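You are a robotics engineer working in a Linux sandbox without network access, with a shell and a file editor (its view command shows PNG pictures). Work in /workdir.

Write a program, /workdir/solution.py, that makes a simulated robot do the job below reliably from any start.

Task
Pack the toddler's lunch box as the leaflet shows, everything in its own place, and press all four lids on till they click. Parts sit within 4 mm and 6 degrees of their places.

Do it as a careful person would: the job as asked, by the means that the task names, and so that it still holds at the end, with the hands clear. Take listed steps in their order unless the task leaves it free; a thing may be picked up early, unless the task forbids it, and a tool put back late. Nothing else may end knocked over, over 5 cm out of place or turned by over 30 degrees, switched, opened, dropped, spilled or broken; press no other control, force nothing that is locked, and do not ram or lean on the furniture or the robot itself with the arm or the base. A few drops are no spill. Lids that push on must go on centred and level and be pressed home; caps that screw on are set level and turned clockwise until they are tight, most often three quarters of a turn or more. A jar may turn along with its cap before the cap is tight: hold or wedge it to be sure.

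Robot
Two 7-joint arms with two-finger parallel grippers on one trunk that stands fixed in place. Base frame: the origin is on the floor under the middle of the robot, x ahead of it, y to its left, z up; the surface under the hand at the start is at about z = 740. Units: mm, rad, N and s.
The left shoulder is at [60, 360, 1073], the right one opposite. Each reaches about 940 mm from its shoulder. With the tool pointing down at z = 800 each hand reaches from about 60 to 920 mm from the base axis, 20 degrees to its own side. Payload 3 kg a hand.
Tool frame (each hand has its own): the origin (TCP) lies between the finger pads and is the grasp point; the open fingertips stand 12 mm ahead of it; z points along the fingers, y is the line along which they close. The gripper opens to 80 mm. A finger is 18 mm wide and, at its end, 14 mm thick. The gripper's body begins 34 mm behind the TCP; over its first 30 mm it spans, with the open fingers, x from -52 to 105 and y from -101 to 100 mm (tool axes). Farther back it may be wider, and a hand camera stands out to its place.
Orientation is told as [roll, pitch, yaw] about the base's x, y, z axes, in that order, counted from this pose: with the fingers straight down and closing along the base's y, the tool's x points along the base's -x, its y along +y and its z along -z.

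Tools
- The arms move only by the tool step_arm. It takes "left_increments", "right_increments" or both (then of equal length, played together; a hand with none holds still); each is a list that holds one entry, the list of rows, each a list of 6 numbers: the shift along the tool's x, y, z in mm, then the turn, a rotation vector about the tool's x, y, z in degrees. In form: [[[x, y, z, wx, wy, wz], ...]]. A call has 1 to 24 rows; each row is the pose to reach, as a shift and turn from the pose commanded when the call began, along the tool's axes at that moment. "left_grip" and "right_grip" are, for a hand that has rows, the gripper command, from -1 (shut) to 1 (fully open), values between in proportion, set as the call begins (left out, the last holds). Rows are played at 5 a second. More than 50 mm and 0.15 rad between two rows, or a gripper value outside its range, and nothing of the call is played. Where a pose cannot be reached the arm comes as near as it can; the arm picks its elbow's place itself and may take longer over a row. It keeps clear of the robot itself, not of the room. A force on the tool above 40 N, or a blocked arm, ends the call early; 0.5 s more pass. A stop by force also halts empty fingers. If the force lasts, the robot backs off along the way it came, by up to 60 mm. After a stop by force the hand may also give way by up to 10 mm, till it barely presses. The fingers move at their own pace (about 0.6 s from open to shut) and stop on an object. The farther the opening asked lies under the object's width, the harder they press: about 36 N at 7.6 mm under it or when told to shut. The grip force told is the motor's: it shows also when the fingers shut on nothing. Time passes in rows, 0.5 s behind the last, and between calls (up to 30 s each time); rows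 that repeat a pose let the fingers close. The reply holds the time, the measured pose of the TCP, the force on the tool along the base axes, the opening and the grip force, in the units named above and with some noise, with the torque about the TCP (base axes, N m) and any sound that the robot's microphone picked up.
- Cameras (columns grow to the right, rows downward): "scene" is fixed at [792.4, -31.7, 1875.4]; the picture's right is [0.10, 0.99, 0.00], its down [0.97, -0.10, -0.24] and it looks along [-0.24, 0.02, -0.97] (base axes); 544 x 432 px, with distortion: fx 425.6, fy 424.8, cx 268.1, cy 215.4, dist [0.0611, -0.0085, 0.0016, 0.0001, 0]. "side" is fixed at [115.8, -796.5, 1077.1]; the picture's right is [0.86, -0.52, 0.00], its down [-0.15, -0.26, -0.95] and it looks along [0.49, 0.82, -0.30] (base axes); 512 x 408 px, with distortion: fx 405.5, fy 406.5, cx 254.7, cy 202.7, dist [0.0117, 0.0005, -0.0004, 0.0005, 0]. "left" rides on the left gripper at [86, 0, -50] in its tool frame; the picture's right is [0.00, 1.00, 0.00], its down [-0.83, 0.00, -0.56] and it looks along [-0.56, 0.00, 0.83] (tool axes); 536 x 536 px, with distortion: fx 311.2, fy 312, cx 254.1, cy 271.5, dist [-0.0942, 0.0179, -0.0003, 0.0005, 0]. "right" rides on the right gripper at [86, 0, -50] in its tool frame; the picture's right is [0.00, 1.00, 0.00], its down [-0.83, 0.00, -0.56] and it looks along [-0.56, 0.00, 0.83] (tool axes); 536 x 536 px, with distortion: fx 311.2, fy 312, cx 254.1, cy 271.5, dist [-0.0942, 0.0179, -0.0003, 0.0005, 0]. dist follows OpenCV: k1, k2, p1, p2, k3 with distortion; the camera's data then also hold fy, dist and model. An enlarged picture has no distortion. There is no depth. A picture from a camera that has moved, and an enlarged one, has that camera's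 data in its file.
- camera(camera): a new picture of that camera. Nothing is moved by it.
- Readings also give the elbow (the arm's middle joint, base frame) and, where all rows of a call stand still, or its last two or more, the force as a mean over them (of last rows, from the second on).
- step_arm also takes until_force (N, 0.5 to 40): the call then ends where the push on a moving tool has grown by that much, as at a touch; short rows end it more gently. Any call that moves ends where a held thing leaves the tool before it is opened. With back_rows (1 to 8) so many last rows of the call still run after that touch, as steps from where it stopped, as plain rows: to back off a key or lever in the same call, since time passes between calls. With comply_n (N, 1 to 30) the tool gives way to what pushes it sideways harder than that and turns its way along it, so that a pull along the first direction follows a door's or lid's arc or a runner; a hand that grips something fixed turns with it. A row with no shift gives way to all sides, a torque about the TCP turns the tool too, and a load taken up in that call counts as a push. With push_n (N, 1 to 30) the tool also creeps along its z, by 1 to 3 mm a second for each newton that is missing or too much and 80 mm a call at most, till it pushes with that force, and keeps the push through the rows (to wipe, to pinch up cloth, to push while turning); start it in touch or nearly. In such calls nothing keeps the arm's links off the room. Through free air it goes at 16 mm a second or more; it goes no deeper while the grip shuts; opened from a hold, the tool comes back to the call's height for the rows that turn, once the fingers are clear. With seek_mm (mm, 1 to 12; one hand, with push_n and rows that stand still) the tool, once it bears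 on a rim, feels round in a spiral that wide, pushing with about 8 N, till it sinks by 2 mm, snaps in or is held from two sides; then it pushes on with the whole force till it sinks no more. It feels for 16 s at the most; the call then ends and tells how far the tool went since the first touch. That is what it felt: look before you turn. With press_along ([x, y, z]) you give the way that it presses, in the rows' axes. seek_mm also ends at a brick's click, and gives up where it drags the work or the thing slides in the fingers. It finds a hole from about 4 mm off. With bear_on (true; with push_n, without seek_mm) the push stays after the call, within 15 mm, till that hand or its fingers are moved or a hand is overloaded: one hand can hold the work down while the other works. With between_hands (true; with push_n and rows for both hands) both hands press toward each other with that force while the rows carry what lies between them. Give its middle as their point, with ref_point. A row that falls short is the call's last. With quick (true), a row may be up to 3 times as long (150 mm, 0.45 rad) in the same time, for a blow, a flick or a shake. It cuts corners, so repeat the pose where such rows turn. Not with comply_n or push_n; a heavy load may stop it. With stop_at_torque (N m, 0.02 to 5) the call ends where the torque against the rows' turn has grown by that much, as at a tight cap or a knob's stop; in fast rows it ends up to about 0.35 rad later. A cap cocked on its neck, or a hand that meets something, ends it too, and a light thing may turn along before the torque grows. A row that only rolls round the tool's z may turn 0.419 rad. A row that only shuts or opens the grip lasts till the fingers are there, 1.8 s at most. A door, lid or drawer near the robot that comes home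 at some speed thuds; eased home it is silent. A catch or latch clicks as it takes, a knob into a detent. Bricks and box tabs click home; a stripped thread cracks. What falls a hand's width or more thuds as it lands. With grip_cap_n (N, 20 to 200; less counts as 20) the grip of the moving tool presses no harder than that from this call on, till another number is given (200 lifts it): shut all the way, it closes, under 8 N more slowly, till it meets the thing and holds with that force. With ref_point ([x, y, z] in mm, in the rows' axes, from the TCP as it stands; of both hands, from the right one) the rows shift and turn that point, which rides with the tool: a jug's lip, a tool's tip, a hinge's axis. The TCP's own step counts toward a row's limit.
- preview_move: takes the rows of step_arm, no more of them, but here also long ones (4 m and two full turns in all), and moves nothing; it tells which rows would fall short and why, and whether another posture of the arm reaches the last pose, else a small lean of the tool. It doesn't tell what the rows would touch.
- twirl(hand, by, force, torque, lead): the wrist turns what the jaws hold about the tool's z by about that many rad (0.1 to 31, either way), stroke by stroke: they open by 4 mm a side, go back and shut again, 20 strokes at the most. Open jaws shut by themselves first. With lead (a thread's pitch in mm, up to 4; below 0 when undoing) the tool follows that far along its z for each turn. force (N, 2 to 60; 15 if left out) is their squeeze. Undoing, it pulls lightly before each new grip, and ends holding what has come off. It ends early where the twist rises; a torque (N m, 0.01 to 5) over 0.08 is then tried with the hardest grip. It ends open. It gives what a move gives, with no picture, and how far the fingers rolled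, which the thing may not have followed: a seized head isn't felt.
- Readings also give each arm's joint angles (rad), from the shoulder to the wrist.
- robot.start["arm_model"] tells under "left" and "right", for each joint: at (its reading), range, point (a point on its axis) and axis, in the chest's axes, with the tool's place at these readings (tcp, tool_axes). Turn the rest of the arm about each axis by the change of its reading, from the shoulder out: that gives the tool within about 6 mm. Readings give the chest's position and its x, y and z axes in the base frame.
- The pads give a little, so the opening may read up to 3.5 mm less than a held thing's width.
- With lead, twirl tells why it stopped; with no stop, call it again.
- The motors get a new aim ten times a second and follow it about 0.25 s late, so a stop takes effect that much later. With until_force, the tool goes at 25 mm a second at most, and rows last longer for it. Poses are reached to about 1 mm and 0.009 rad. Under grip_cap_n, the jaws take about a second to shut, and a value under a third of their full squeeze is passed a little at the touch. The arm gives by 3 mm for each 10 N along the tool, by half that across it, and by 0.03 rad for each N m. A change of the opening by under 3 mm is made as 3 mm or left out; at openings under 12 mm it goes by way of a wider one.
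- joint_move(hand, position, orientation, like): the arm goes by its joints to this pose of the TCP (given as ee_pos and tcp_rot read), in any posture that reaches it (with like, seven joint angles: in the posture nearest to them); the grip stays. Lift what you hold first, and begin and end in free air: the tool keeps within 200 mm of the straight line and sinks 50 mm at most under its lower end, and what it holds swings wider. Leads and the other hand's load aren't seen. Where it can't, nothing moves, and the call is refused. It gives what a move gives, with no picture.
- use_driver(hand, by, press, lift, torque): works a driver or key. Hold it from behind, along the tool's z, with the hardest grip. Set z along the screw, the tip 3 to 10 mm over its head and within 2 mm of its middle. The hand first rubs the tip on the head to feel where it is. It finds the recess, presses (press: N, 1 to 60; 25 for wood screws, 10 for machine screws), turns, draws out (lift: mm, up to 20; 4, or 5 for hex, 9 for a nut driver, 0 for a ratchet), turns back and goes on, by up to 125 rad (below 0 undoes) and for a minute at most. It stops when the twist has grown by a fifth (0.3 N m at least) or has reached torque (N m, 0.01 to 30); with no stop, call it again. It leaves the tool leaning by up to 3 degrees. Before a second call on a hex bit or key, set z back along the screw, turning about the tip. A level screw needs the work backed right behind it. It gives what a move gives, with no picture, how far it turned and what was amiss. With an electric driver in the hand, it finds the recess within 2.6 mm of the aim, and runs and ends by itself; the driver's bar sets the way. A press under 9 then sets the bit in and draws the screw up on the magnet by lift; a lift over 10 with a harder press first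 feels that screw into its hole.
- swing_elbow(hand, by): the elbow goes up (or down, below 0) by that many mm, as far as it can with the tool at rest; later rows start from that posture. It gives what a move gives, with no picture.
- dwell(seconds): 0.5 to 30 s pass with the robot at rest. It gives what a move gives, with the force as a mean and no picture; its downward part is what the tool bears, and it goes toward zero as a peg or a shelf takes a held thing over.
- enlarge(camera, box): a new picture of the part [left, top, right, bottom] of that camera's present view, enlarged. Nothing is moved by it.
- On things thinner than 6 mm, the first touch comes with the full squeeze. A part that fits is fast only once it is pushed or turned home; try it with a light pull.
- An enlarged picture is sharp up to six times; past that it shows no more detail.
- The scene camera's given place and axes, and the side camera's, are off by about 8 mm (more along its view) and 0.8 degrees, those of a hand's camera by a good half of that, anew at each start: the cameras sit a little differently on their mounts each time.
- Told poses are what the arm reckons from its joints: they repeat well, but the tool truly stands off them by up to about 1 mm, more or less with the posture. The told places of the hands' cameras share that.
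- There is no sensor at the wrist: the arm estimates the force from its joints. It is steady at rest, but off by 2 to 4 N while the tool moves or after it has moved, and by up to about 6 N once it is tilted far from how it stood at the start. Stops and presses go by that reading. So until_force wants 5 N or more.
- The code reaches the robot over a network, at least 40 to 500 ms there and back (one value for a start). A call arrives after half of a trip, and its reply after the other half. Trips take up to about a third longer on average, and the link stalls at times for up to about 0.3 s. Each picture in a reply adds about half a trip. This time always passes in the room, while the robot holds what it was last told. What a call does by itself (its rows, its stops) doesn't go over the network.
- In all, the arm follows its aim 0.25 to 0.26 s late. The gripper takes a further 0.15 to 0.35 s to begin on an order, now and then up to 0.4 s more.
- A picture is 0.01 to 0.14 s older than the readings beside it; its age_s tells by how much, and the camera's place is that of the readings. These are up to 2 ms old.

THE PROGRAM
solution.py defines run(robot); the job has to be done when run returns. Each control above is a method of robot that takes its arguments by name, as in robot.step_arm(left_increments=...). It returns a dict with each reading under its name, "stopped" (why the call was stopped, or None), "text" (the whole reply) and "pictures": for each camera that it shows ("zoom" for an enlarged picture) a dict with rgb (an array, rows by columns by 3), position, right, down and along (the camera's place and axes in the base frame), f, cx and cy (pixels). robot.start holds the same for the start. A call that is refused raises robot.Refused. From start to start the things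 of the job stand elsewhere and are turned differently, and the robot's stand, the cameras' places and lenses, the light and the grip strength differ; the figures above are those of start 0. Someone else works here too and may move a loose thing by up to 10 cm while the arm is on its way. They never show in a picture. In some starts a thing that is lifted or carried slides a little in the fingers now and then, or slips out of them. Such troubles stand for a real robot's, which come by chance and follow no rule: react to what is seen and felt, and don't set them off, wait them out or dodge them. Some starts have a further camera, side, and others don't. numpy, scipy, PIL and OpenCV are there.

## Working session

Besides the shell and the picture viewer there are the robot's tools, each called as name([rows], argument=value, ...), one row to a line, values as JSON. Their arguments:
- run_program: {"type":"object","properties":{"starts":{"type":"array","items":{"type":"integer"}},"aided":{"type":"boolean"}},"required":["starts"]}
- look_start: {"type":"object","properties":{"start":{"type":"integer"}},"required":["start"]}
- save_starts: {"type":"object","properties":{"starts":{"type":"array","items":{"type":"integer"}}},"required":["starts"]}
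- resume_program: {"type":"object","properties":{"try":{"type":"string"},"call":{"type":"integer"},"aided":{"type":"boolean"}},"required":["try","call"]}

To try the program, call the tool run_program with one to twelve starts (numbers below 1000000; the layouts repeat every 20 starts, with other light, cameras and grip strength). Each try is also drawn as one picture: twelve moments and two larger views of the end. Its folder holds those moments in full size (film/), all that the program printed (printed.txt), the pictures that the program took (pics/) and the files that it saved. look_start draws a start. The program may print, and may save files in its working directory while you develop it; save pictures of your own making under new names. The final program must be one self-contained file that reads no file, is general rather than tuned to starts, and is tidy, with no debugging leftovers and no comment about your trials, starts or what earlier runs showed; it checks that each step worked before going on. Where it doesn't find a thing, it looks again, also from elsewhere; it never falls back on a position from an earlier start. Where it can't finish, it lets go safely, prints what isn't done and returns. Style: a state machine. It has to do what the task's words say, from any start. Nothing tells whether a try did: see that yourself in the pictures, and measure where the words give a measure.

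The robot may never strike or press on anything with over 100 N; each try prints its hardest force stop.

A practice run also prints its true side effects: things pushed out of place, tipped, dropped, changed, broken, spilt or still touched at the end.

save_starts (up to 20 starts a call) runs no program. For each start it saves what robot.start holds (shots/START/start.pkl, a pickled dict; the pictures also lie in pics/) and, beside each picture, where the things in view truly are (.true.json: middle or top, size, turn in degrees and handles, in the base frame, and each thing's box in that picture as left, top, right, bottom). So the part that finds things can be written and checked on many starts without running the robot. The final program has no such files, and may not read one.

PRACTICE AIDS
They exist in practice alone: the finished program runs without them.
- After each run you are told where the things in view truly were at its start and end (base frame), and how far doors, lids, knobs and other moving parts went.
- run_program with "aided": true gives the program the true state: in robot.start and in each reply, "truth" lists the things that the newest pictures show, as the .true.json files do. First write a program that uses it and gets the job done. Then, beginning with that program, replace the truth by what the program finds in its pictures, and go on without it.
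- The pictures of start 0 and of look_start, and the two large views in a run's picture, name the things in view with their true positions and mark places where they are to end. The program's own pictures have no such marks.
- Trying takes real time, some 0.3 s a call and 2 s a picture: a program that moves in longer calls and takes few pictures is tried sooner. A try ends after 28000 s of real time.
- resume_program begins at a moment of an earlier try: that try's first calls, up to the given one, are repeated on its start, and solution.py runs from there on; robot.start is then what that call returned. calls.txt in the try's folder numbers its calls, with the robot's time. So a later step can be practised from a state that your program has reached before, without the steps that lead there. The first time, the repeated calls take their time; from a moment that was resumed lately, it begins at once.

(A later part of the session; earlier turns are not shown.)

View /workdir/a.png

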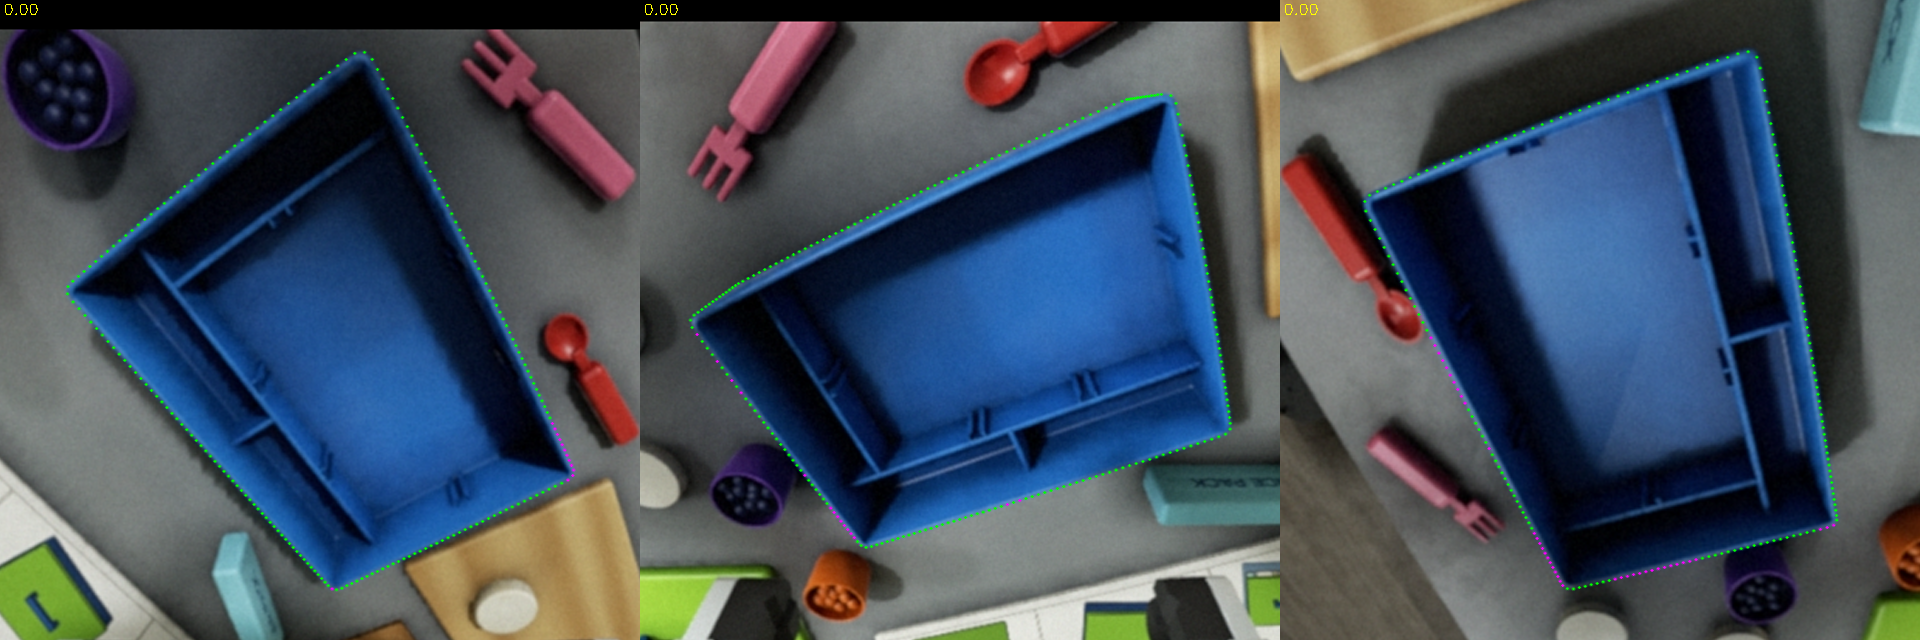

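```bash
cd /workdir && ls -la . src && cat src/a_core.py
```

```text
.:
total 6276
drwxr-xr-x  7 agent agent    4096 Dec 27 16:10 .
drwxr-xr-x 22 root  root     4096 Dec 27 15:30 ..
-rw-r--r--  1 agent agent 1585483 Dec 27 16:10 a.png
-rw-r--r--  1 agent agent 2122181 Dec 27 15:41 b.png
-rw-r--r--  1 agent agent 2231522 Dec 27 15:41 c.png
-rw-r--r--  1 agent agent    2194 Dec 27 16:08 col.py
-rw-r--r--  1 agent agent    1732 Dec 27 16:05 collect.py
-rw-r--r--  1 agent agent     653 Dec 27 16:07 data.py
-rw-r--r--  1 agent agent    3221 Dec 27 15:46 devlib.py
-rw-r--r--  1 agent agent    1185 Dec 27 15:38 geo.py
-rw-r--r--  1 agent agent    1188 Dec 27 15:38 leaf.py
-rw-r--r--  1 agent agent  393022 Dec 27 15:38 leafref.png
-rw-r--r--  1 agent agent     619 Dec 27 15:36 m.py
-rw-r--r--  1 agent agent    3362 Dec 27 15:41 meas.py
-rw-r--r--  1 agent agent    1253 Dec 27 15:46 meas2.py
drwxr-xr-x  2 agent agent    4096 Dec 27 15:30 pics
drwxr-xr-x 23 agent agent    4096 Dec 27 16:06 runs
drwxr-xr-x 22 agent agent    4096 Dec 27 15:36 shots
-rw-r--r--  1 agent agent    7876 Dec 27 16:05 solution.py
drwxr-xr-x  2 agent agent    4096 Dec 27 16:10 src
drwxr-xr-x  3 agent agent    4096 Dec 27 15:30 start0
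-rw-r--r--  1 agent agent     638 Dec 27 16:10 t1.py
-rw-r--r--  1 agent agent    1063 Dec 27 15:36 tr.py
-rw-r--r--  1 agent agent    1672 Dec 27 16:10 vt.py

src:
total 40
drwxr-xr-x 2 agent agent  4096 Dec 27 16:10 .
drwxr-xr-x 7 agent agent  4096 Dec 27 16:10 ..
-rw-r--r-- 1 agent agent  6144 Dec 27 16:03 a_core.py
-rw-r--r-- 1 agent agent  5456 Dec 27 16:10 b_shapes.py
-rw-r--r-- 1 agent agent 13300 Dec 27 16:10 c_vision.py
"""Packs a toddler's lunch box as its leaflet shows, with two arms and their hand cameras.

The program is a state machine (class Packer). It calibrates both hand cameras on the box,
surveys the table, and takes each part through find, plan, grasp, carry, set, press and check.
Poses are 4 x 4 matrices in the base frame; lengths are in mm, angles in rad, forces in N.
"""
from dataclasses import dataclass, field

import cv2
import numpy as np
from scipy.optimize import least_squares
from scipy.spatial.transform import Rotation

TABLE = 740.0
DEG = np.pi / 180
UP = np.array([0.0, 0.0, 1.0])


# ----------------------------------------------------------------------------- geometry

def turn(vector):
    """Rotation matrix of a rotation vector."""
    return cv2.Rodrigues(np.asarray(vector, float))[0]


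def turn_vector(matrix):
    return Rotation.from_matrix(matrix).as_rotvec()


def pose(position=(0, 0, 0), rotation=None):
    result = np.eye(4)
    result[:3, 3] = position
    if rotation is not None:
        result[:3, :3] = rotation
    return result


def level(x, y, z, yaw=0.0):
    return pose((x, y, z), turn((0, 0, yaw)))


def inverse(frame):
    return pose(-frame[:3, :3].T @ frame[:3, 3], frame[:3, :3].T)


def apply(frame, points):
    return np.asarray(points, float) @ frame[:3, :3].T + frame[:3, 3]


def shifted(frame, shift):
    return pose(frame[:3, 3] + shift, frame[:3, :3])


def raised_to(frame, height):
    return shifted(frame, UP * (height - frame[2, 3]))


def unit(vector):
    return vector / (np.linalg.norm(vector, axis=-1, keepdims=True) + 1e-12)


def wrap(angle, period=2 * np.pi):
    return (angle + period / 2) % period - period / 2


def lean_of(axis):
    """The horizontal rotation vector that takes the vertical to this axis."""
    across = np.array([-axis[1], axis[0], 0.0])
    return unit(across) * np.arctan2(np.linalg.norm(across), axis[2])


def tilt_of(frame):
    return np.arccos(np.clip(frame[2, 2], -1, 1))


def yaw_of(frame):
    upright = turn(-lean_of(frame[:3, 2])) @ frame[:3, :3]
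    return np.arctan2(upright[1, 0], upright[0, 0])


def gap(first, second):
    """Horizontal distance between two poses."""
    return np.linalg.norm(first[:2, 3] - second[:2, 3])


DOWN = pose(rotation=np.diag([-1.0, 1.0, -1.0]))


def tool(position, yaw, lean=(0, 0, 0)):
    """Tool pose with the fingers down, turned by yaw and then leant by a rotation vector."""
    return pose(position, turn(lean) @ turn((0, 0, yaw))) @ DOWN


# ----------------------------------------------------------------------------- arms

class Fault(Exception):
    """A step did not work; the state machine decides what follows."""


class Arm:
    """One arm: what it can reach, its straight moves and its gripper."""

    HAND, WRIST, SPAN = 207.0, 88.0, 712.0

    def __init__(self, robot, name, readings):
        self.robot, self.name, self.readings = robot, name, readings
        self.side = 1 if name == "left" else -1
        self.shoulder = np.array([60.0, 360.0 * self.side, 1073.0])
        self.home = tool((380, 440 * self.side, 1060), 0)
        self.mount = np.zeros(6)

    def read(self, key):
        return self.readings[f"{self.name}_{key}"]

    @property
    def pose(self):
        rotation = Rotation.from_euler("xyz", self.read("tcp_rot")).as_matrix()
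        return pose(self.read("ee_pos"), rotation) @ DOWN

    def bearing(self, position):
        offset = position - self.shoulder
        return np.arctan2(offset[1], offset[0])

    def twist(self, frame):
        """The hand's turn from the middle of the last joint's range."""
        return wrap(yaw_of(frame @ DOWN) - self.bearing(frame[:3, 3]) + self.side * 45 * DEG)

    def reserve(self, frame):
        """How much farther the arm could stretch at this pose."""
        axis = frame[:3, 2]
        offset = frame[:3, 3] - self.HAND * axis - self.shoulder
        along = offset @ axis
        across = np.sqrt(max(offset @ offset - along ** 2, 0))
        return self.SPAN - np.hypot(along, across - self.WRIST)

    def reaches(self, frame):
        return 0 < self.reserve(frame) < 440 and abs(self.twist(frame)) < 152 * DEG

    def line(self, start, end, step):
        """Poses from start to end, turning the way that the last joint allows."""
        ends = []
        for frame in (start, end):
            yaw = self.twist(frame) + self.bearing(frame[:3, 3]) - self.side * 45 * DEG
            ends.append(np.r_[frame[:3, 3], yaw, lean_of(-frame[:3, 2])])
        change = ends[1] - ends[0]
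        angle = abs(change[3]) + np.linalg.norm(change[4:])
        count = int(np.ceil(max(np.linalg.norm(change[:3]) / step, angle / 0.135, 1)))
        values = ends[0] + np.arange(1, count + 1)[:, None] / count * change
        return [tool(value[:3], value[3], value[4:]) for value in values]

    def rows(self, frames):
        steps = inverse(self.pose) @ np.array(frames)
        return [[*map(float, step[:3, 3]), *map(float, turn_vector(step[:3, :3]) / DEG)] for step in steps]

    def call(self, rows, **options):
        reply = self.robot.step_arm(**{f"{self.name}_increments": [rows]}, **options)
        self.readings.update(reply)
        return reply

    def move(self, *goals, step=45.0, **options):
        """Goes through the goals in straight lines; returns why it stopped early, or None."""
        frames, start = [], self.pose
        for goal in goals:
            frames += self.line(start, goal, step)
            start = goal
        frames.append(start)
        for first in range(0, len(frames), 24):
            reply = self.call(self.rows(frames[first:first + 24]), **options)
            if reply["stopped"]:
                return reply["stopped"]
            if "out of reach" in reply["text"] and np.linalg.norm(
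                    self.pose[:3, 3] - frames[first:first + 24][-1][:3, 3]) > 3:
                return "out of reach"
        return None

    def grip(self, opening, rows=3):
        """Drives the jaws to this opening with the arm at rest."""
        return self.call([[0.0] * 6] * rows, **{f"{self.name}_grip": float(np.clip(opening / 40 - 1, -1, 1))})
```

```bash
cd /workdir && cat src/b_shapes.py src/c_vision.py
```

```text
# ----------------------------------------------------------------------------- the parts

def ring(length, width, radius, z, steps=6):
    """A rectangle with round corners (a circle if the radius is half its size) at height z."""
    angles = np.linspace(0, np.pi / 2, steps)
    corners = []
    for quarter, (sx, sy) in enumerate([(1, 1), (-1, 1), (-1, -1), (1, -1)]):
        a = angles + quarter * np.pi / 2
        corners.append(np.c_[sx * (length / 2 - radius) + radius * np.cos(a),
                             sy * (width / 2 - radius) + radius * np.sin(a), np.full(steps, z)])
    return np.vstack(corners)


def circle(radius, z):
    return ring(2 * radius, 2 * radius, radius, z, 13)


def slab(length, width, height, corner, edge, at=(0, 0, 0)):
    """Surface points of an upright block or disc with rounded edges, its foot at `at`."""
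    rings = []
    for angle in np.linspace(0, np.pi / 2, 4):
        inset, rise = edge * (1 - np.cos(angle)), edge * (1 - np.sin(angle))
        for z in (rise, height - rise):
            rings.append(ring(length - 2 * inset, width - 2 * inset, max(corner - inset, 0), z,
                              13 if corner > 10 else 4))
    return np.vstack(rings) + at


def block(x, y, z):
    """A box given by its extents, as (middle, half size, corner radius)."""
    bounds = np.array([x, y, z], float)
    return bounds.mean(1), np.ptp(bounds, axis=1) / 2, 0.0


def upright_block(length, width, height, radius=0.0):
    return np.array([0, 0, height / 2]), np.array([length, width, height]) / 2, radius


@dataclass(eq=False)
class Kind:
    """A sort of thing. Its frame stands in the middle of its foot, x along its length."""
    name: str
    colour: str
    size: tuple                                 # length, width, height
    symmetry: int                               # equal turns about z; 0 for round
    hulls: list                                 # convex bodies: (points, colour)
    faces: list = field(default_factory=list)   # flat faces, anticlockwise: (points, colour)
    blocks: list = None                         # solid volumes, for clearance and hiding
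    count: int = 1
    may_lean: bool = False

    def __post_init__(self):
        if self.blocks is None:
            self.blocks = [upright_block(*self.size, 0.0 if self.symmetry else self.size[0] / 2)]
        self.points = np.vstack([points for points, _ in self.hulls or self.faces])
        self.middle = np.array([0, 0, self.size[2] / 2])


def top_face(length, width, corner, z, colour):
    return ring(length, width, corner, z, 13 if corner > 10 else 4), colour


def make_pot(colour):
    return Kind(f"{colour} pot", colour, (50, 50, 38), 0, [(slab(50, 50, 38, 25, 0.5), colour)])


def make_divider(name, colour, length, count):
    body = np.vstack([ring(length - 8, 4, 0, 0, 1), ring(length, 4, 0, 5, 1), ring(length, 4, 0, 36, 1)])
    return Kind(name, colour, (length, 4, 36), 2, [(body, colour)], count=count)


def make_cutlery(name, colour, length, head, width):
    handle = slab(62, 16, 16, 3, 3, (31 - length / 2, 0, 0))
    return Kind(name, colour, (length, width, 16), 1, [(handle, colour), (head, colour)])


def make_sandwich():
    jam = np.array([[24.5, -22, 9], [24.5, 22, 9], [24.5, 22, 13], [24.5, -22, 13]])
    faces = [(apply(level(0, 0, 0, k * np.pi / 2), jam), "jam") for k in range(4)]
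    return Kind("sandwich", "bread", (50, 50, 22), 4, [(slab(50, 50, 22, 3, 2.5), "bread")], faces,
                count=2, may_lean=True)


def make_muffin():
    dome = [circle(25 * np.cos(a), 27 + 14 * np.sin(a)) for a in np.radians([0, 15, 30, 45, 60, 75, 88])]
    case = np.vstack([circle(18.5, 0), circle(24.5, 26)])
    return Kind("muffin", "brown", (50, 50, 41), 0, [(np.vstack(dome), "brown"), (case, "white")], may_lean=True)


FLOOR, PARTITION, RIM = 4.0, 40.0, 56.0
BOX = Kind("lunch box", "blue", (172, 238, RIM), 1, [(slab(172, 238, RIM, 5, 1), "blue")], blocks=[
    block((-86, -83), (-119, 119), (0, RIM)), block((83, 86), (-119, 119), (0, RIM)),
    block((-86, 86), (-119, -116), (0, RIM)), block((-86, 86), (116, 119), (0, RIM)),
    block((47, 50), (-116, 116), (0, PARTITION)), block((-83, 47), (-90, -87), (0, PARTITION)),
    block((50, 83), (-1.5, 1.5), (0, PARTITION))])
COVER = Kind("box lid", "lime", (250, 186, 38), 2,
             [(slab(250, 186, 11, 6, 3), "lime")],
             blocks=[upright_block(250, 186, 11), block((-45, 45), (-7, 7), (11, 38))])
LONG_DIVIDER = make_divider("long divider", "lime", 201, 1)
SHORT_DIVIDER = make_divider("short divider", "yellow", 128, 2)
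ORANGE_POT, GREEN_POT, PURPLE_POT = (make_pot(colour) for colour in ("orange", "green", "purple"))
POT_LID = Kind("pot lid", "white", (57, 57, 11), 0, [(slab(57, 57, 11, 28.5, 1.5), "white")],
               [top_face(56, 56, 28, 10.5, "white")], count=3, may_lean=True)
RICE_CAKE = Kind("rice cake", "white", (50, 50, 16), 0, [(slab(50, 50, 16, 25, 3), "white")],
                 [top_face(48, 48, 24, 15, "white")], count=2, may_lean=True)
SANDWICH = make_sandwich()
MUFFIN = make_muffin()
ICE_PACK = Kind("ice pack", "ice", (118, 20, 46), 2, [(slab(118, 20, 46, 3, 3), "ice")])
FORK = make_cutlery("fork", "pink", 104, slab(32, 22, 5, 2, 2, (36, 0, 5)), 22)
SPOON = make_cutlery("spoon", "red", 105, np.vstack([circle(11.5, 11), circle(6, 5)]) * (1.3, 1, 1) + (37.5, 0, 0), 23)
BOARD = Kind("cutting board", "wood", (230, 160, 10), 2, [(slab(230, 160, 10, 3, 2), "wood")])


# ----------------------------------------------------------------------------- seeing

# colour: middle of its hues, their half range, least and greatest saturation
COLOURS = {
    "blue": (216, 14, 0.45, 2), "lime": (79, 15, 0.45, 2), "green": (110, 20, 0.4, 2),
    "yellow": (46, 11, 0.68, 2), "orange": (19, 11, 0.68, 2), "brown": (20, 11, 0.48, 2),
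    "red": (2, 11, 0.5, 2), "jam": (358, 22, 0.42, 2), "pink": (338, 17, 0.25, 0.8),
    "purple": (255, 30, 0.35, 2), "ice": (187, 20, 0.17, 0.65), "wood": (35, 11, 0.3, 0.75),
    "bread": (42, 13, 0.16, 0.7), "white": (45, 400, -1, 0.3),
}


def hand_blocks(opening):
    """The gripper's pads, fingers and body in the tool frame."""
    half = opening / 2
    blocks = [block((-32, 32), (-101, 101), (-64, -34))]
    for s in (-1, 1):
        blocks += [block((-9, 9), (s * half, s * (half + 14)), (-9, 12)),
                   block((-11, 11), (s * (half + 4), s * (half + 21)), (-16, -9)),
                   block((-11, 11), (s * (half + 8), s * (half + 27)), (-34, -16))]
    return blocks


def hidden(eye, points, frame, blocks, swell=0.0):
    """Which points a set of blocks hides from the eye."""
    start = apply(inverse(frame), eye)
    rays = apply(inverse(frame), points) - start + 1e-9
    result = np.zeros(len(points), bool)
    for middle, half, radius in blocks:
        half = half + swell - radius * np.array([0.1, 0.1, 0])
        near, far = (middle - half - start) / rays, (middle + half - start) / rays
        enter, leave = np.minimum(near, far).max(1), np.maximum(near, far).min(1)
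        result |= (enter < leave) & (leave > 0) & (enter < 1 - (1.5 + 2 * swell) / np.linalg.norm(rays, axis=1))
    return result


class View:
    """A hand camera's picture with the pose of the camera and of its tool."""

    def __init__(self, picture, tool_pose, opening, mount, balance):
        axes = np.array([picture["right"], picture["down"], picture["along"]]).T
        self.told = pose(picture["position"], turn(turn_vector(axes)))
        self.tool, self.opening = tool_pose, opening
        self.focal = np.array([picture["f"], picture.get("fy", picture["f"])])
        self.centre = np.array([picture["cx"], picture["cy"]])
        self.dist = np.array(picture.get("dist", np.zeros(5)), float)
        self.raw = picture["rgb"]
        self.limit = np.array(self.raw.shape[1::-1]) - 1
        self.remount(mount)
        self.rebalance(balance)

    def remount(self, mount):
        self.frame = self.told @ pose(mount[:3], turn(mount[3:]))
        self.eye = self.frame[:3, 3]

    def rebalance(self, balance):
        self.image = cv2.GaussianBlur((self.raw / balance).astype(np.float32), (0, 0), 0.8)
        self.hsv = cv2.cvtColor(self.image / 255, cv2.COLOR_RGB2HSV)
        self.maps = {}

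    def project(self, points):
        """Pixels and depths of points in the base frame."""
        local = (points - self.eye) @ self.frame[:3, :3]
        depth = np.maximum(local[:, 2], 1.0)
        x, y = np.clip(local[:, :2] / depth[:, None], -1.5, 1.5).T
        k1, k2, p1, p2, k3 = self.dist
        r = x * x + y * y
        gain = 1 + r * (k1 + r * (k2 + r * k3))
        bent = np.c_[x * gain + 2 * p1 * x * y + p2 * (r + 2 * x * x), y * gain + p1 * (r + 2 * y * y) + 2 * p2 * x * y]
        return bent * self.focal + self.centre, depth

    def sees(self, points, margin=4):
        """Which points lie in the picture and not behind the robot's own hand."""
        pixels, depth = self.project(points)
        inside = (depth > 20) & np.all((pixels > margin) & (pixels < self.limit - margin), axis=1)
        return inside & ~hidden(self.eye, points, self.tool, hand_blocks(self.opening), 1.0)

    def sample(self, image, pixels):
        return cv2.remap(image, pixels.astype(np.float32), None, cv2.INTER_LINEAR, borderMode=cv2.BORDER_REPLICATE)

    def likeness(self, colour):
        """For each pixel, from 0 to 1, how well it has this colour."""
        if colour not in self.maps:
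            middle, spread, least, most = COLOURS[colour]
            hue, saturation, value = cv2.split(self.hsv)
            terms = [(spread - abs(wrap(hue - middle, 360))) / 6, (saturation - least) / 0.12,
                     (most - saturation) / 0.12, (value - 0.04) / 0.04]
            self.maps[colour] = np.clip(np.min(terms, axis=0) + 0.5, 0, 1).astype(np.float32)
        return self.maps[colour]

    def contrast(self, colour):
        """A map that falls where a thing of this colour ends; pale things end where it gets darker."""
        if colour not in ("white", "bread"):
            return self.likeness(colour)
        if (colour, "pale") not in self.maps:
            self.maps[colour, "pale"] = 1.5 * np.log(self.hsv[..., 2] + 0.05) + self.likeness(colour)
        return self.maps[colour, "pale"]


def along_polygon(corners, spacing):
    """Evenly spread points on a closed polygon, and its direction at each."""
    sides = np.roll(corners, -1, axis=0) - corners
    lengths = np.linalg.norm(sides, axis=1)
    ends = np.cumsum(lengths)
    marks = np.arange(spacing / 2, ends[-1], spacing)
    index = np.searchsorted(ends, marks)
    direction = unit(sides[index])
    return corners[index] + direction * (marks - ends[index] + lengths[index])[:, None], direction


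def outline(kind, frame, view, screens=()):
    """The edges that a thing should show: per colour, its points, their pixels, outward normals and depths."""
    eye = apply(inverse(frame), view.eye)
    gaze = unit(kind.points.mean(0) - eye)
    across = unit(np.cross(gaze, [0.31, 0.95, 0.05]))
    axes = np.array([across, np.cross(gaze, across), gaze]).T

    def flat(points):
        local = (points - eye) @ axes
        return (100 * local[:, :2] / np.maximum(local[:, 2:], 1.0)).astype(np.float32)

    loops = [(points[cv2.convexHull(flat(points), returnPoints=False)[::-1, 0]], colour) for points, colour in kind.hulls]
    bodies = len(loops)
    for points, colour in kind.faces:
        normal = unit(np.cross(points - points[0], np.roll(points, -1, axis=0) - points[0]).sum(0))
        if normal @ unit(eye - points.mean(0)) > 0.25:
            loops.append((points, colour))
    result = []
    for number, (corners, colour) in enumerate(loops):
        points, direction = along_polygon(corners, np.clip(max(kind.size) / 30, 2.0, 4.0))
        placed = apply(frame, points)
        keep = view.sees(placed)
        for other in range(bodies):
            if number < bodies and other != number:
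                border = flat(loops[other][0])
                sides = unit(np.roll(border, -1, axis=0) - border)
                offsets = flat(points)[:, None] - border
                keep &= (offsets[..., 1] * sides[:, 0] - offsets[..., 0] * sides[:, 1]).max(1) > 0.05
        for screen in screens:
            keep &= ~hidden(view.eye, placed, screen.frame, screen.kind.blocks, 0.5)
        if keep.any():
            pixels, depth = view.project(placed[keep])
            tangent = unit(view.project(apply(frame, points[keep] + 0.2 * direction[keep]))[0] - pixels)
            result.append((colour, points[keep], pixels, np.c_[-tangent[:, 1], tangent[:, 0]], depth))
    return result


def match(kind, frame, view, reach, screens=()):
    """Finds, within reach (mm) of each outline point, the edge in the picture.

    Returns rows of: the point (3), its edge's pixel (2), the normal (2), mm per pixel, the edge's
    clearness from 0 to 1, and its offset in pixels.
    """
    found = [np.zeros((0, 10))]
    for colour, points, pixels, normals, depth in outline(kind, frame, view, screens):
        scale = depth / view.focal[0]
        span = np.clip(reach / scale, 2.0, 40.0)
        steps = np.arange(-int(span.max()) - 4, int(span.max()) + 5.0)
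        line = pixels[:, None] + normals[:, None] * steps[:, None]
        aside = 1.3 * normals[:, None, ::-1] * (1, -1)
        colours = sum(view.sample(view.image, line + k * aside) for k in (-1, 0, 1)) / 3
        inside = view.sample(view.contrast(colour), line)
        slope = np.linalg.norm(colours[:, 2:] - colours[:, :-2], axis=2) / 2
        slope, before, after = slope[:, 2:-2], slope[:, 1:-3], slope[:, 3:-1]
        light = (colours[:, 1:-5] + colours[:, 5:-1]).max(2) / 2 + 25
        fall = np.clip((inside[:, :-6] + inside[:, 1:-5] - inside[:, 5:-1] - inside[:, 6:]) / 2, 0, 1)
        clear = np.minimum(slope / light / 0.05, 1) * (0.2 + 0.8 * np.minimum(2 * fall, 1))
        offset = steps[3:-3] + np.clip((before - after) / (2 * (before + after - 2 * slope) - 1e-6), -0.5, 0.5)
        peak = (slope >= before) & (slope > after) & (abs(offset) <= span[:, None])
        merit = peak * clear * (slope / light) ** 0.3 * np.exp(-(offset / span[:, None]) ** 2)
        best = np.arange(len(points)), merit.argmax(1)
        found.append(np.c_[points, pixels + normals * offset[best][:, None], normals, scale,
                           clear[best] * peak[best], offset[best]])
    return np.vstack(found)


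def misses(edges, frame, view):
    """How far, in pixels, a thing's outline lies from the edges found."""
    return ((view.project(apply(frame, edges[:, :3]))[0] - edges[:, 3:5]) * edges[:, 5:7]).sum(1)


def adjust(residuals, nudges, weights, tolerance, prior):
    """Robust Gauss-Newton: the small change of parameters that makes residuals and prior least."""
    change = np.zeros(len(nudges))
    base, base_prior = residuals(change), prior(change)
    trials = np.diag(nudges)
    slopes = np.array([residuals(trial) - base for trial in trials]).T
    prior_slopes = np.array([prior(trial) - base_prior for trial in trials]).T
    for _ in range(6):
        weight = weights / (1 + ((base + slopes @ change) / tolerance) ** 2) ** 2
        normal = slopes.T @ (slopes * weight[:, None]) + prior_slopes.T @ prior_slopes + 1e-7 * np.eye(len(change))
        change = -np.linalg.solve(normal, slopes.T @ (weight * base) + prior_slopes.T @ base_prior)
    return change * nudges


def moved(frame, change, about):
    """A frame shifted by change[:3] and turned by change[3:] about a point of its own."""
    pivot, rotation = apply(frame, about), turn(change[3:])
    return pose(pivot + change[:3] - rotation @ pivot, rotation) @ frame


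@dataclass(eq=False)
class Thing:
    kind: Kind
    frame: np.ndarray
    score: float = 0.0      # the share of its outline that the pictures bear out
    seen: int = 0           # how many outline points were in view

    @property
    def middle(self):
        return apply(self.frame, self.kind.middle)


def fit(kind, frame, views, prior, reaches=(8, 6, 4, 3, 2, 1.5), screens=()):
    """Moves a thing from this frame until its outline lies on the edges in the views.

    prior(frame) gives further residuals that say where the thing can be.
    """
    for reach in reaches:
        sets = [(match(kind, frame, view, reach, screens), view) for view in views]
        edges = np.vstack([found for found, _ in sets])
        if len(edges) < 8:
            return Thing(kind, frame)
        change = adjust(
            lambda c: np.concatenate([misses(found, moved(frame, c, kind.middle), view) for found, view in sets]),
            np.array([0.05] * 3 + [0.001] * 3), 0.3 * edges[:, 8], np.maximum(0.6 * reach / edges[:, 7], 1.2),
            lambda c: prior(moved(frame, c, kind.middle)))
        frame = moved(frame, change, kind.middle)
    edges = np.vstack([match(kind, frame, view, 2.0, screens) for view in views])
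    near = abs(edges[:, 9]) < np.maximum(1.0 / edges[:, 7], 1.2)
    return Thing(kind, frame, float((near * edges[:, 8]).sum() / max(len(edges), 30)), len(edges))


def standing(height=TABLE, slack=0.3):
    """Prior for a thing that stands level at a known height."""
    return lambda frame: np.r_[(frame[2, 3] - height) / slack, frame[:2, 2] / 0.001]


def calibrate(views, box_frame):
    """The error of a hand camera's told pose, and the box's frame, from views of the box."""
    mount = np.zeros(6)
    spread = np.array([5, 5, 5, 0.01, 0.01, 0.01])

    def placed(change):
        for view in views:
            view.remount(mount + change[:6])
        return moved(box_frame, np.r_[change[6:8], 0, 0, 0, change[8]], np.zeros(3))

    def residuals(change):
        frame = placed(change)
        return np.concatenate([misses(found, frame, view) for found, view in sets])

    for reach in (14, 10, 6, 4, 3, 2, 2):
        sets = [(match(BOX, box_frame, view, reach), view) for view in views]
        edges = np.vstack([found for found, _ in sets])
        change = adjust(residuals, np.array([0.05] * 3 + [2e-4] * 3 + [0.05, 0.05, 5e-4]), 0.3 * edges[:, 8],
                        np.maximum(0.6 * reach / edges[:, 7], 1.0), lambda c: (mount + c[:6]) / spread)
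        box_frame = placed(change)
        mount = mount + change[:6]
    return mount, box_frame


def table_colour(views):
    """The colour cast of a camera: the tint of the grey table top in its pictures."""
    tints = []
    for view in views:
        pixels = view.raw[:int(0.6 * view.limit[1]):4, ::4].reshape(-1, 3).astype(float)
        top = pixels.max(1)
        grey = (np.ptp(pixels, axis=1) < 0.35 * top) & (top > 60) & (top < 190)
        tints.append(pixels[grey] / pixels[grey].mean(1, keepdims=True))
    return np.median(np.vstack(tints), axis=0)
```

```bash
cd /workdir && cat data.py vt.py t1.py collect.py m.py tr.py
```

```text
import json,glob,cv2,numpy as np,os
RUNS={int(d.split('start')[1]):d for d in sorted(glob.glob('/workdir/runs/01[01]_start*'))}
def pic(path):
    path=path.replace('.png',''); d=json.load(open(path+'.json'))
    d={k:(np.array(v) if isinstance(v,list) else v) for k,v in d.items()}
    d['rgb']=cv2.imread(path+'.png')[:,:,::-1].copy(); return d
def dataset(s):
    d=RUNS[s]; L=json.load(open(d+'/log.json'))
    f=[x for x in sorted(glob.glob(d+'/pics/*.png'))[4:] if 'scene' not in x]
    assert len(f)==len(L['log'])
    return [dict(tag=l[0],arm=l[1],tool=np.array(l[2]),width=l[3],q=l[4],pic=pic(x),path=x) for l,x in zip(L['log'],f)],L['truth']
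import glob,pickle,os,time
exec(''.join(open(f).read() for f in sorted(glob.glob('/workdir/src/[abc]_*.py'))))
from data import *; from m import montage
def draw(view,things,pad=25,size=330,screens=(),reach=2,box=None):
    K=4; pts=[]
    for t in things: pts.append(view.project(apply(t.frame,t.kind.points))[0])
    pts=np.vstack(pts).clip(0,535); c=(pts.min(0)+pts.max(0))/2; h=np.ptp(pts,axis=0).max()/2*1.15+6
    if box is not None: c,h=np.array(box[:2]),box[2]
    k=size/(2*h); M=np.array([[k,0,size/2-k*c[0]],[0,k,size/2-k*c[1]]])
    im=cv2.warpAffine(view.raw[:,:,::-1].copy(),M,(size,size),flags=cv2.INTER_CUBIC)
    for t in things:
        e=match(t.kind,t.frame,view,reach,screens)
        if not len(e): continue
        uv=view.project(apply(t.frame,e[:,:3]))[0]@M[:,:2].T+M[:,2]
        for u,r in zip(uv,e):
            good=abs(r[9])<max(1/r[7],1.2) and r[8]>.5
            cv2.circle(im,tuple((u*16).round().astype(int)),14,(0,255,0) if good else (255,0,255),-1,cv2.LINE_AA,4)
    cv2.putText(im,' '.join('%.2f'%t.score for t in things),(3,14),0,.5,(0,255,255),1)
    return im
def boxtruth(T):
    t=T[0]; return level(*t['centre'][:2],TABLE,wrap((t['yaw']+90)*DEG,np.pi))
def views_of(s):
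    D,T=dataset(s); B=boxtruth(T); res={}
    for arm in('left','right'):
        E=[e for e in D if e['arm']==arm]
        for e in E: e['view']=View(e['pic'],e['tool'],e['width'],np.zeros(6),np.ones(3))
        cal=[e['view'] for e in E if e['tag']=='calib']; bal=table_colour(cal)
        for e in E: e['view'].rebalance(bal)
        mount,bf=calibrate(cal,B)
        for e in E: e['view'].remount(mount)
        res[arm]=(mount,bf,bal)
    return D,T,res
from vt import *
np.set_printoptions(precision=1,suppress=True,linewidth=200)
for s in RUNS:
    t0=time.time(); D,T,res=views_of(s); B=boxtruth(T); o=''
    for arm,(m,bf,bal) in res.items():
        th=[fit(BOX,bf,[e['view']],standing(slack=5),(3,2,1.5)) for e in D if e['arm']==arm and e['tag']=='calib']
        o+=' | %s %s err %s %.2f sc %s'%(m[:3],m[3:]*1000,(bf-B)[:2,3],(yaw_of(bf)-yaw_of(B))/DEG,' '.join('%.2f/%.1f'%(t.score,np.linalg.norm((t.frame-bf)[:3,3])) for t in th))
    print(s,o,'%.1fs'%(time.time()-t0))
montage([draw(e['view'],[Thing(BOX,res[e['arm']][1])],size=640) for e in D if e['tag']=='calib'][:3],'a.png',3)

def run(robot):
    rd=dict(robot.start); arms={n:Arm(robot,n,rd) for n in('left','right')}
    T=robot.start['truth']; log=[]
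    def snap(a,tag):
        r=robot.camera(camera=a.name); rd.update(r); log.append((tag,a.name,a.pose.tolist(),a.read('grip_width'),a.read('joint angles')))
    def go(a,g):
        s=a.move(g)
        if s: print('stop',s,g[:3,3].round())
    B=np.array([t for t in T if t['name']=='lunch box'][0]['centre'])
    for a in arms.values(): go(a,a.home)
    robot.camera(camera='scene')
    for a in arms.values():
        for x,y in [(B[0]-110,420),(B[0]-110,140),(B[0]+70,140),(B[0]+70,420)]:
            go(a,tool((x,y*a.side,1080),0)); snap(a,'survey')
        for yaw,z in [(60,1000),(-20,960),(-105,1000)]:
            yaw*=a.side*DEG
            go(a,tool((B[0]-25*np.cos(yaw),B[1]-25*np.sin(yaw),z),yaw)); snap(a,'calib')
        names=['sandwich square','rice cake','mini muffin','long divider','chunky spoon'] if a.side>0 else ['snack pot lid','purple snack pot','orange snack pot','ice pack','chunky fork']
        for t in T:
            if t['name'] in names:
                c=np.array(t['centre']); 
                for dy,h in [(0,135),(-70,75)][:2 if t['name'] in names[:3] and a.side>0 else 1]:
                    b=a.bearing(c); p=np.r_[c[:2],c[2]+h]; yaw=b+dy*DEG*a.side
                    if c[0]>B[0]+130 and a.side<0 or t['name']=='long divider': p[2]+=40
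                    while a.reserve(tool(p,yaw))<5: p[:2]-=5*np.array([np.cos(b),np.sin(b)]); yaw=b
                    go(a,raised_to(a.pose,max(a.pose[2,3],890))); go(a,tool(p,yaw)); snap(a,t['name'])
        go(a,raised_to(a.pose,950)); go(a,a.home)
    import json; json.dump(dict(log=log,truth=T),open('log.json','w'))
import sys,cv2,numpy as np
def montage(files,out,cols=3,scale=1.0):
    ims=[cv2.imread(f) if isinstance(f,str) else f for f in files]
    h=max(i.shape[0] for i in ims); w=max(i.shape[1] for i in ims)
    rows=(len(ims)+cols-1)//cols
    M=np.zeros((rows*h,cols*w,3),np.uint8)
    for k,i in enumerate(ims):
        r,c=divmod(k,cols); M[r*h:r*h+i.shape[0],c*w:c*w+i.shape[1]]=i
    if scale!=1: M=cv2.resize(M,None,fx=scale,fy=scale,interpolation=cv2.INTER_AREA if scale<1 else cv2.INTER_CUBIC)
    cv2.imwrite(out,M)
if __name__=='__main__':
    montage(sys.argv[4:],sys.argv[1],int(sys.argv[2]),float(sys.argv[3]))
import json,glob,pickle
def truth(s):
    out=[]
    for f in sorted(glob.glob(f'shots/{s}/pics/*.true.json')):
        for t in json.load(open(f))['things']:
            if not any(o['name']==t['name'] and o.get('centre')==t.get('centre') for o in out): out.append(t)
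    return out
if __name__=='__main__':
    from collections import defaultdict
    D=defaultdict(list)
    for s in range(20):
        for t in truth(s): D[t['name']].append((s,t))
    for n,l in D.items():
        print(n,l[0][1]['size'], set(k for _,t in l for k in t), set(tuple(t['size']) for _,t in l))
        print('   ',' | '.join('%d: %d %d %d y%d%s'%(s,*t['centre'],t['yaw'],' T%d'%t['tilt'] if t['tilt'] else '') for s,t in l))
    for s in range(20):
        st=pickle.load(open(f'shots/{s}/start.pkl','rb'))
        print(s,st['left_ee_pos'],st['left_tcp_rot'],st['right_ee_pos'],st['right_tcp_rot'],list(st['pictures']),st['pictures']['scene']['position'],st['pictures']['scene']['rgb'].shape,st['pictures']['left']['rgb'].shape,st['pictures']['left']['f'],st['chest position'])
```

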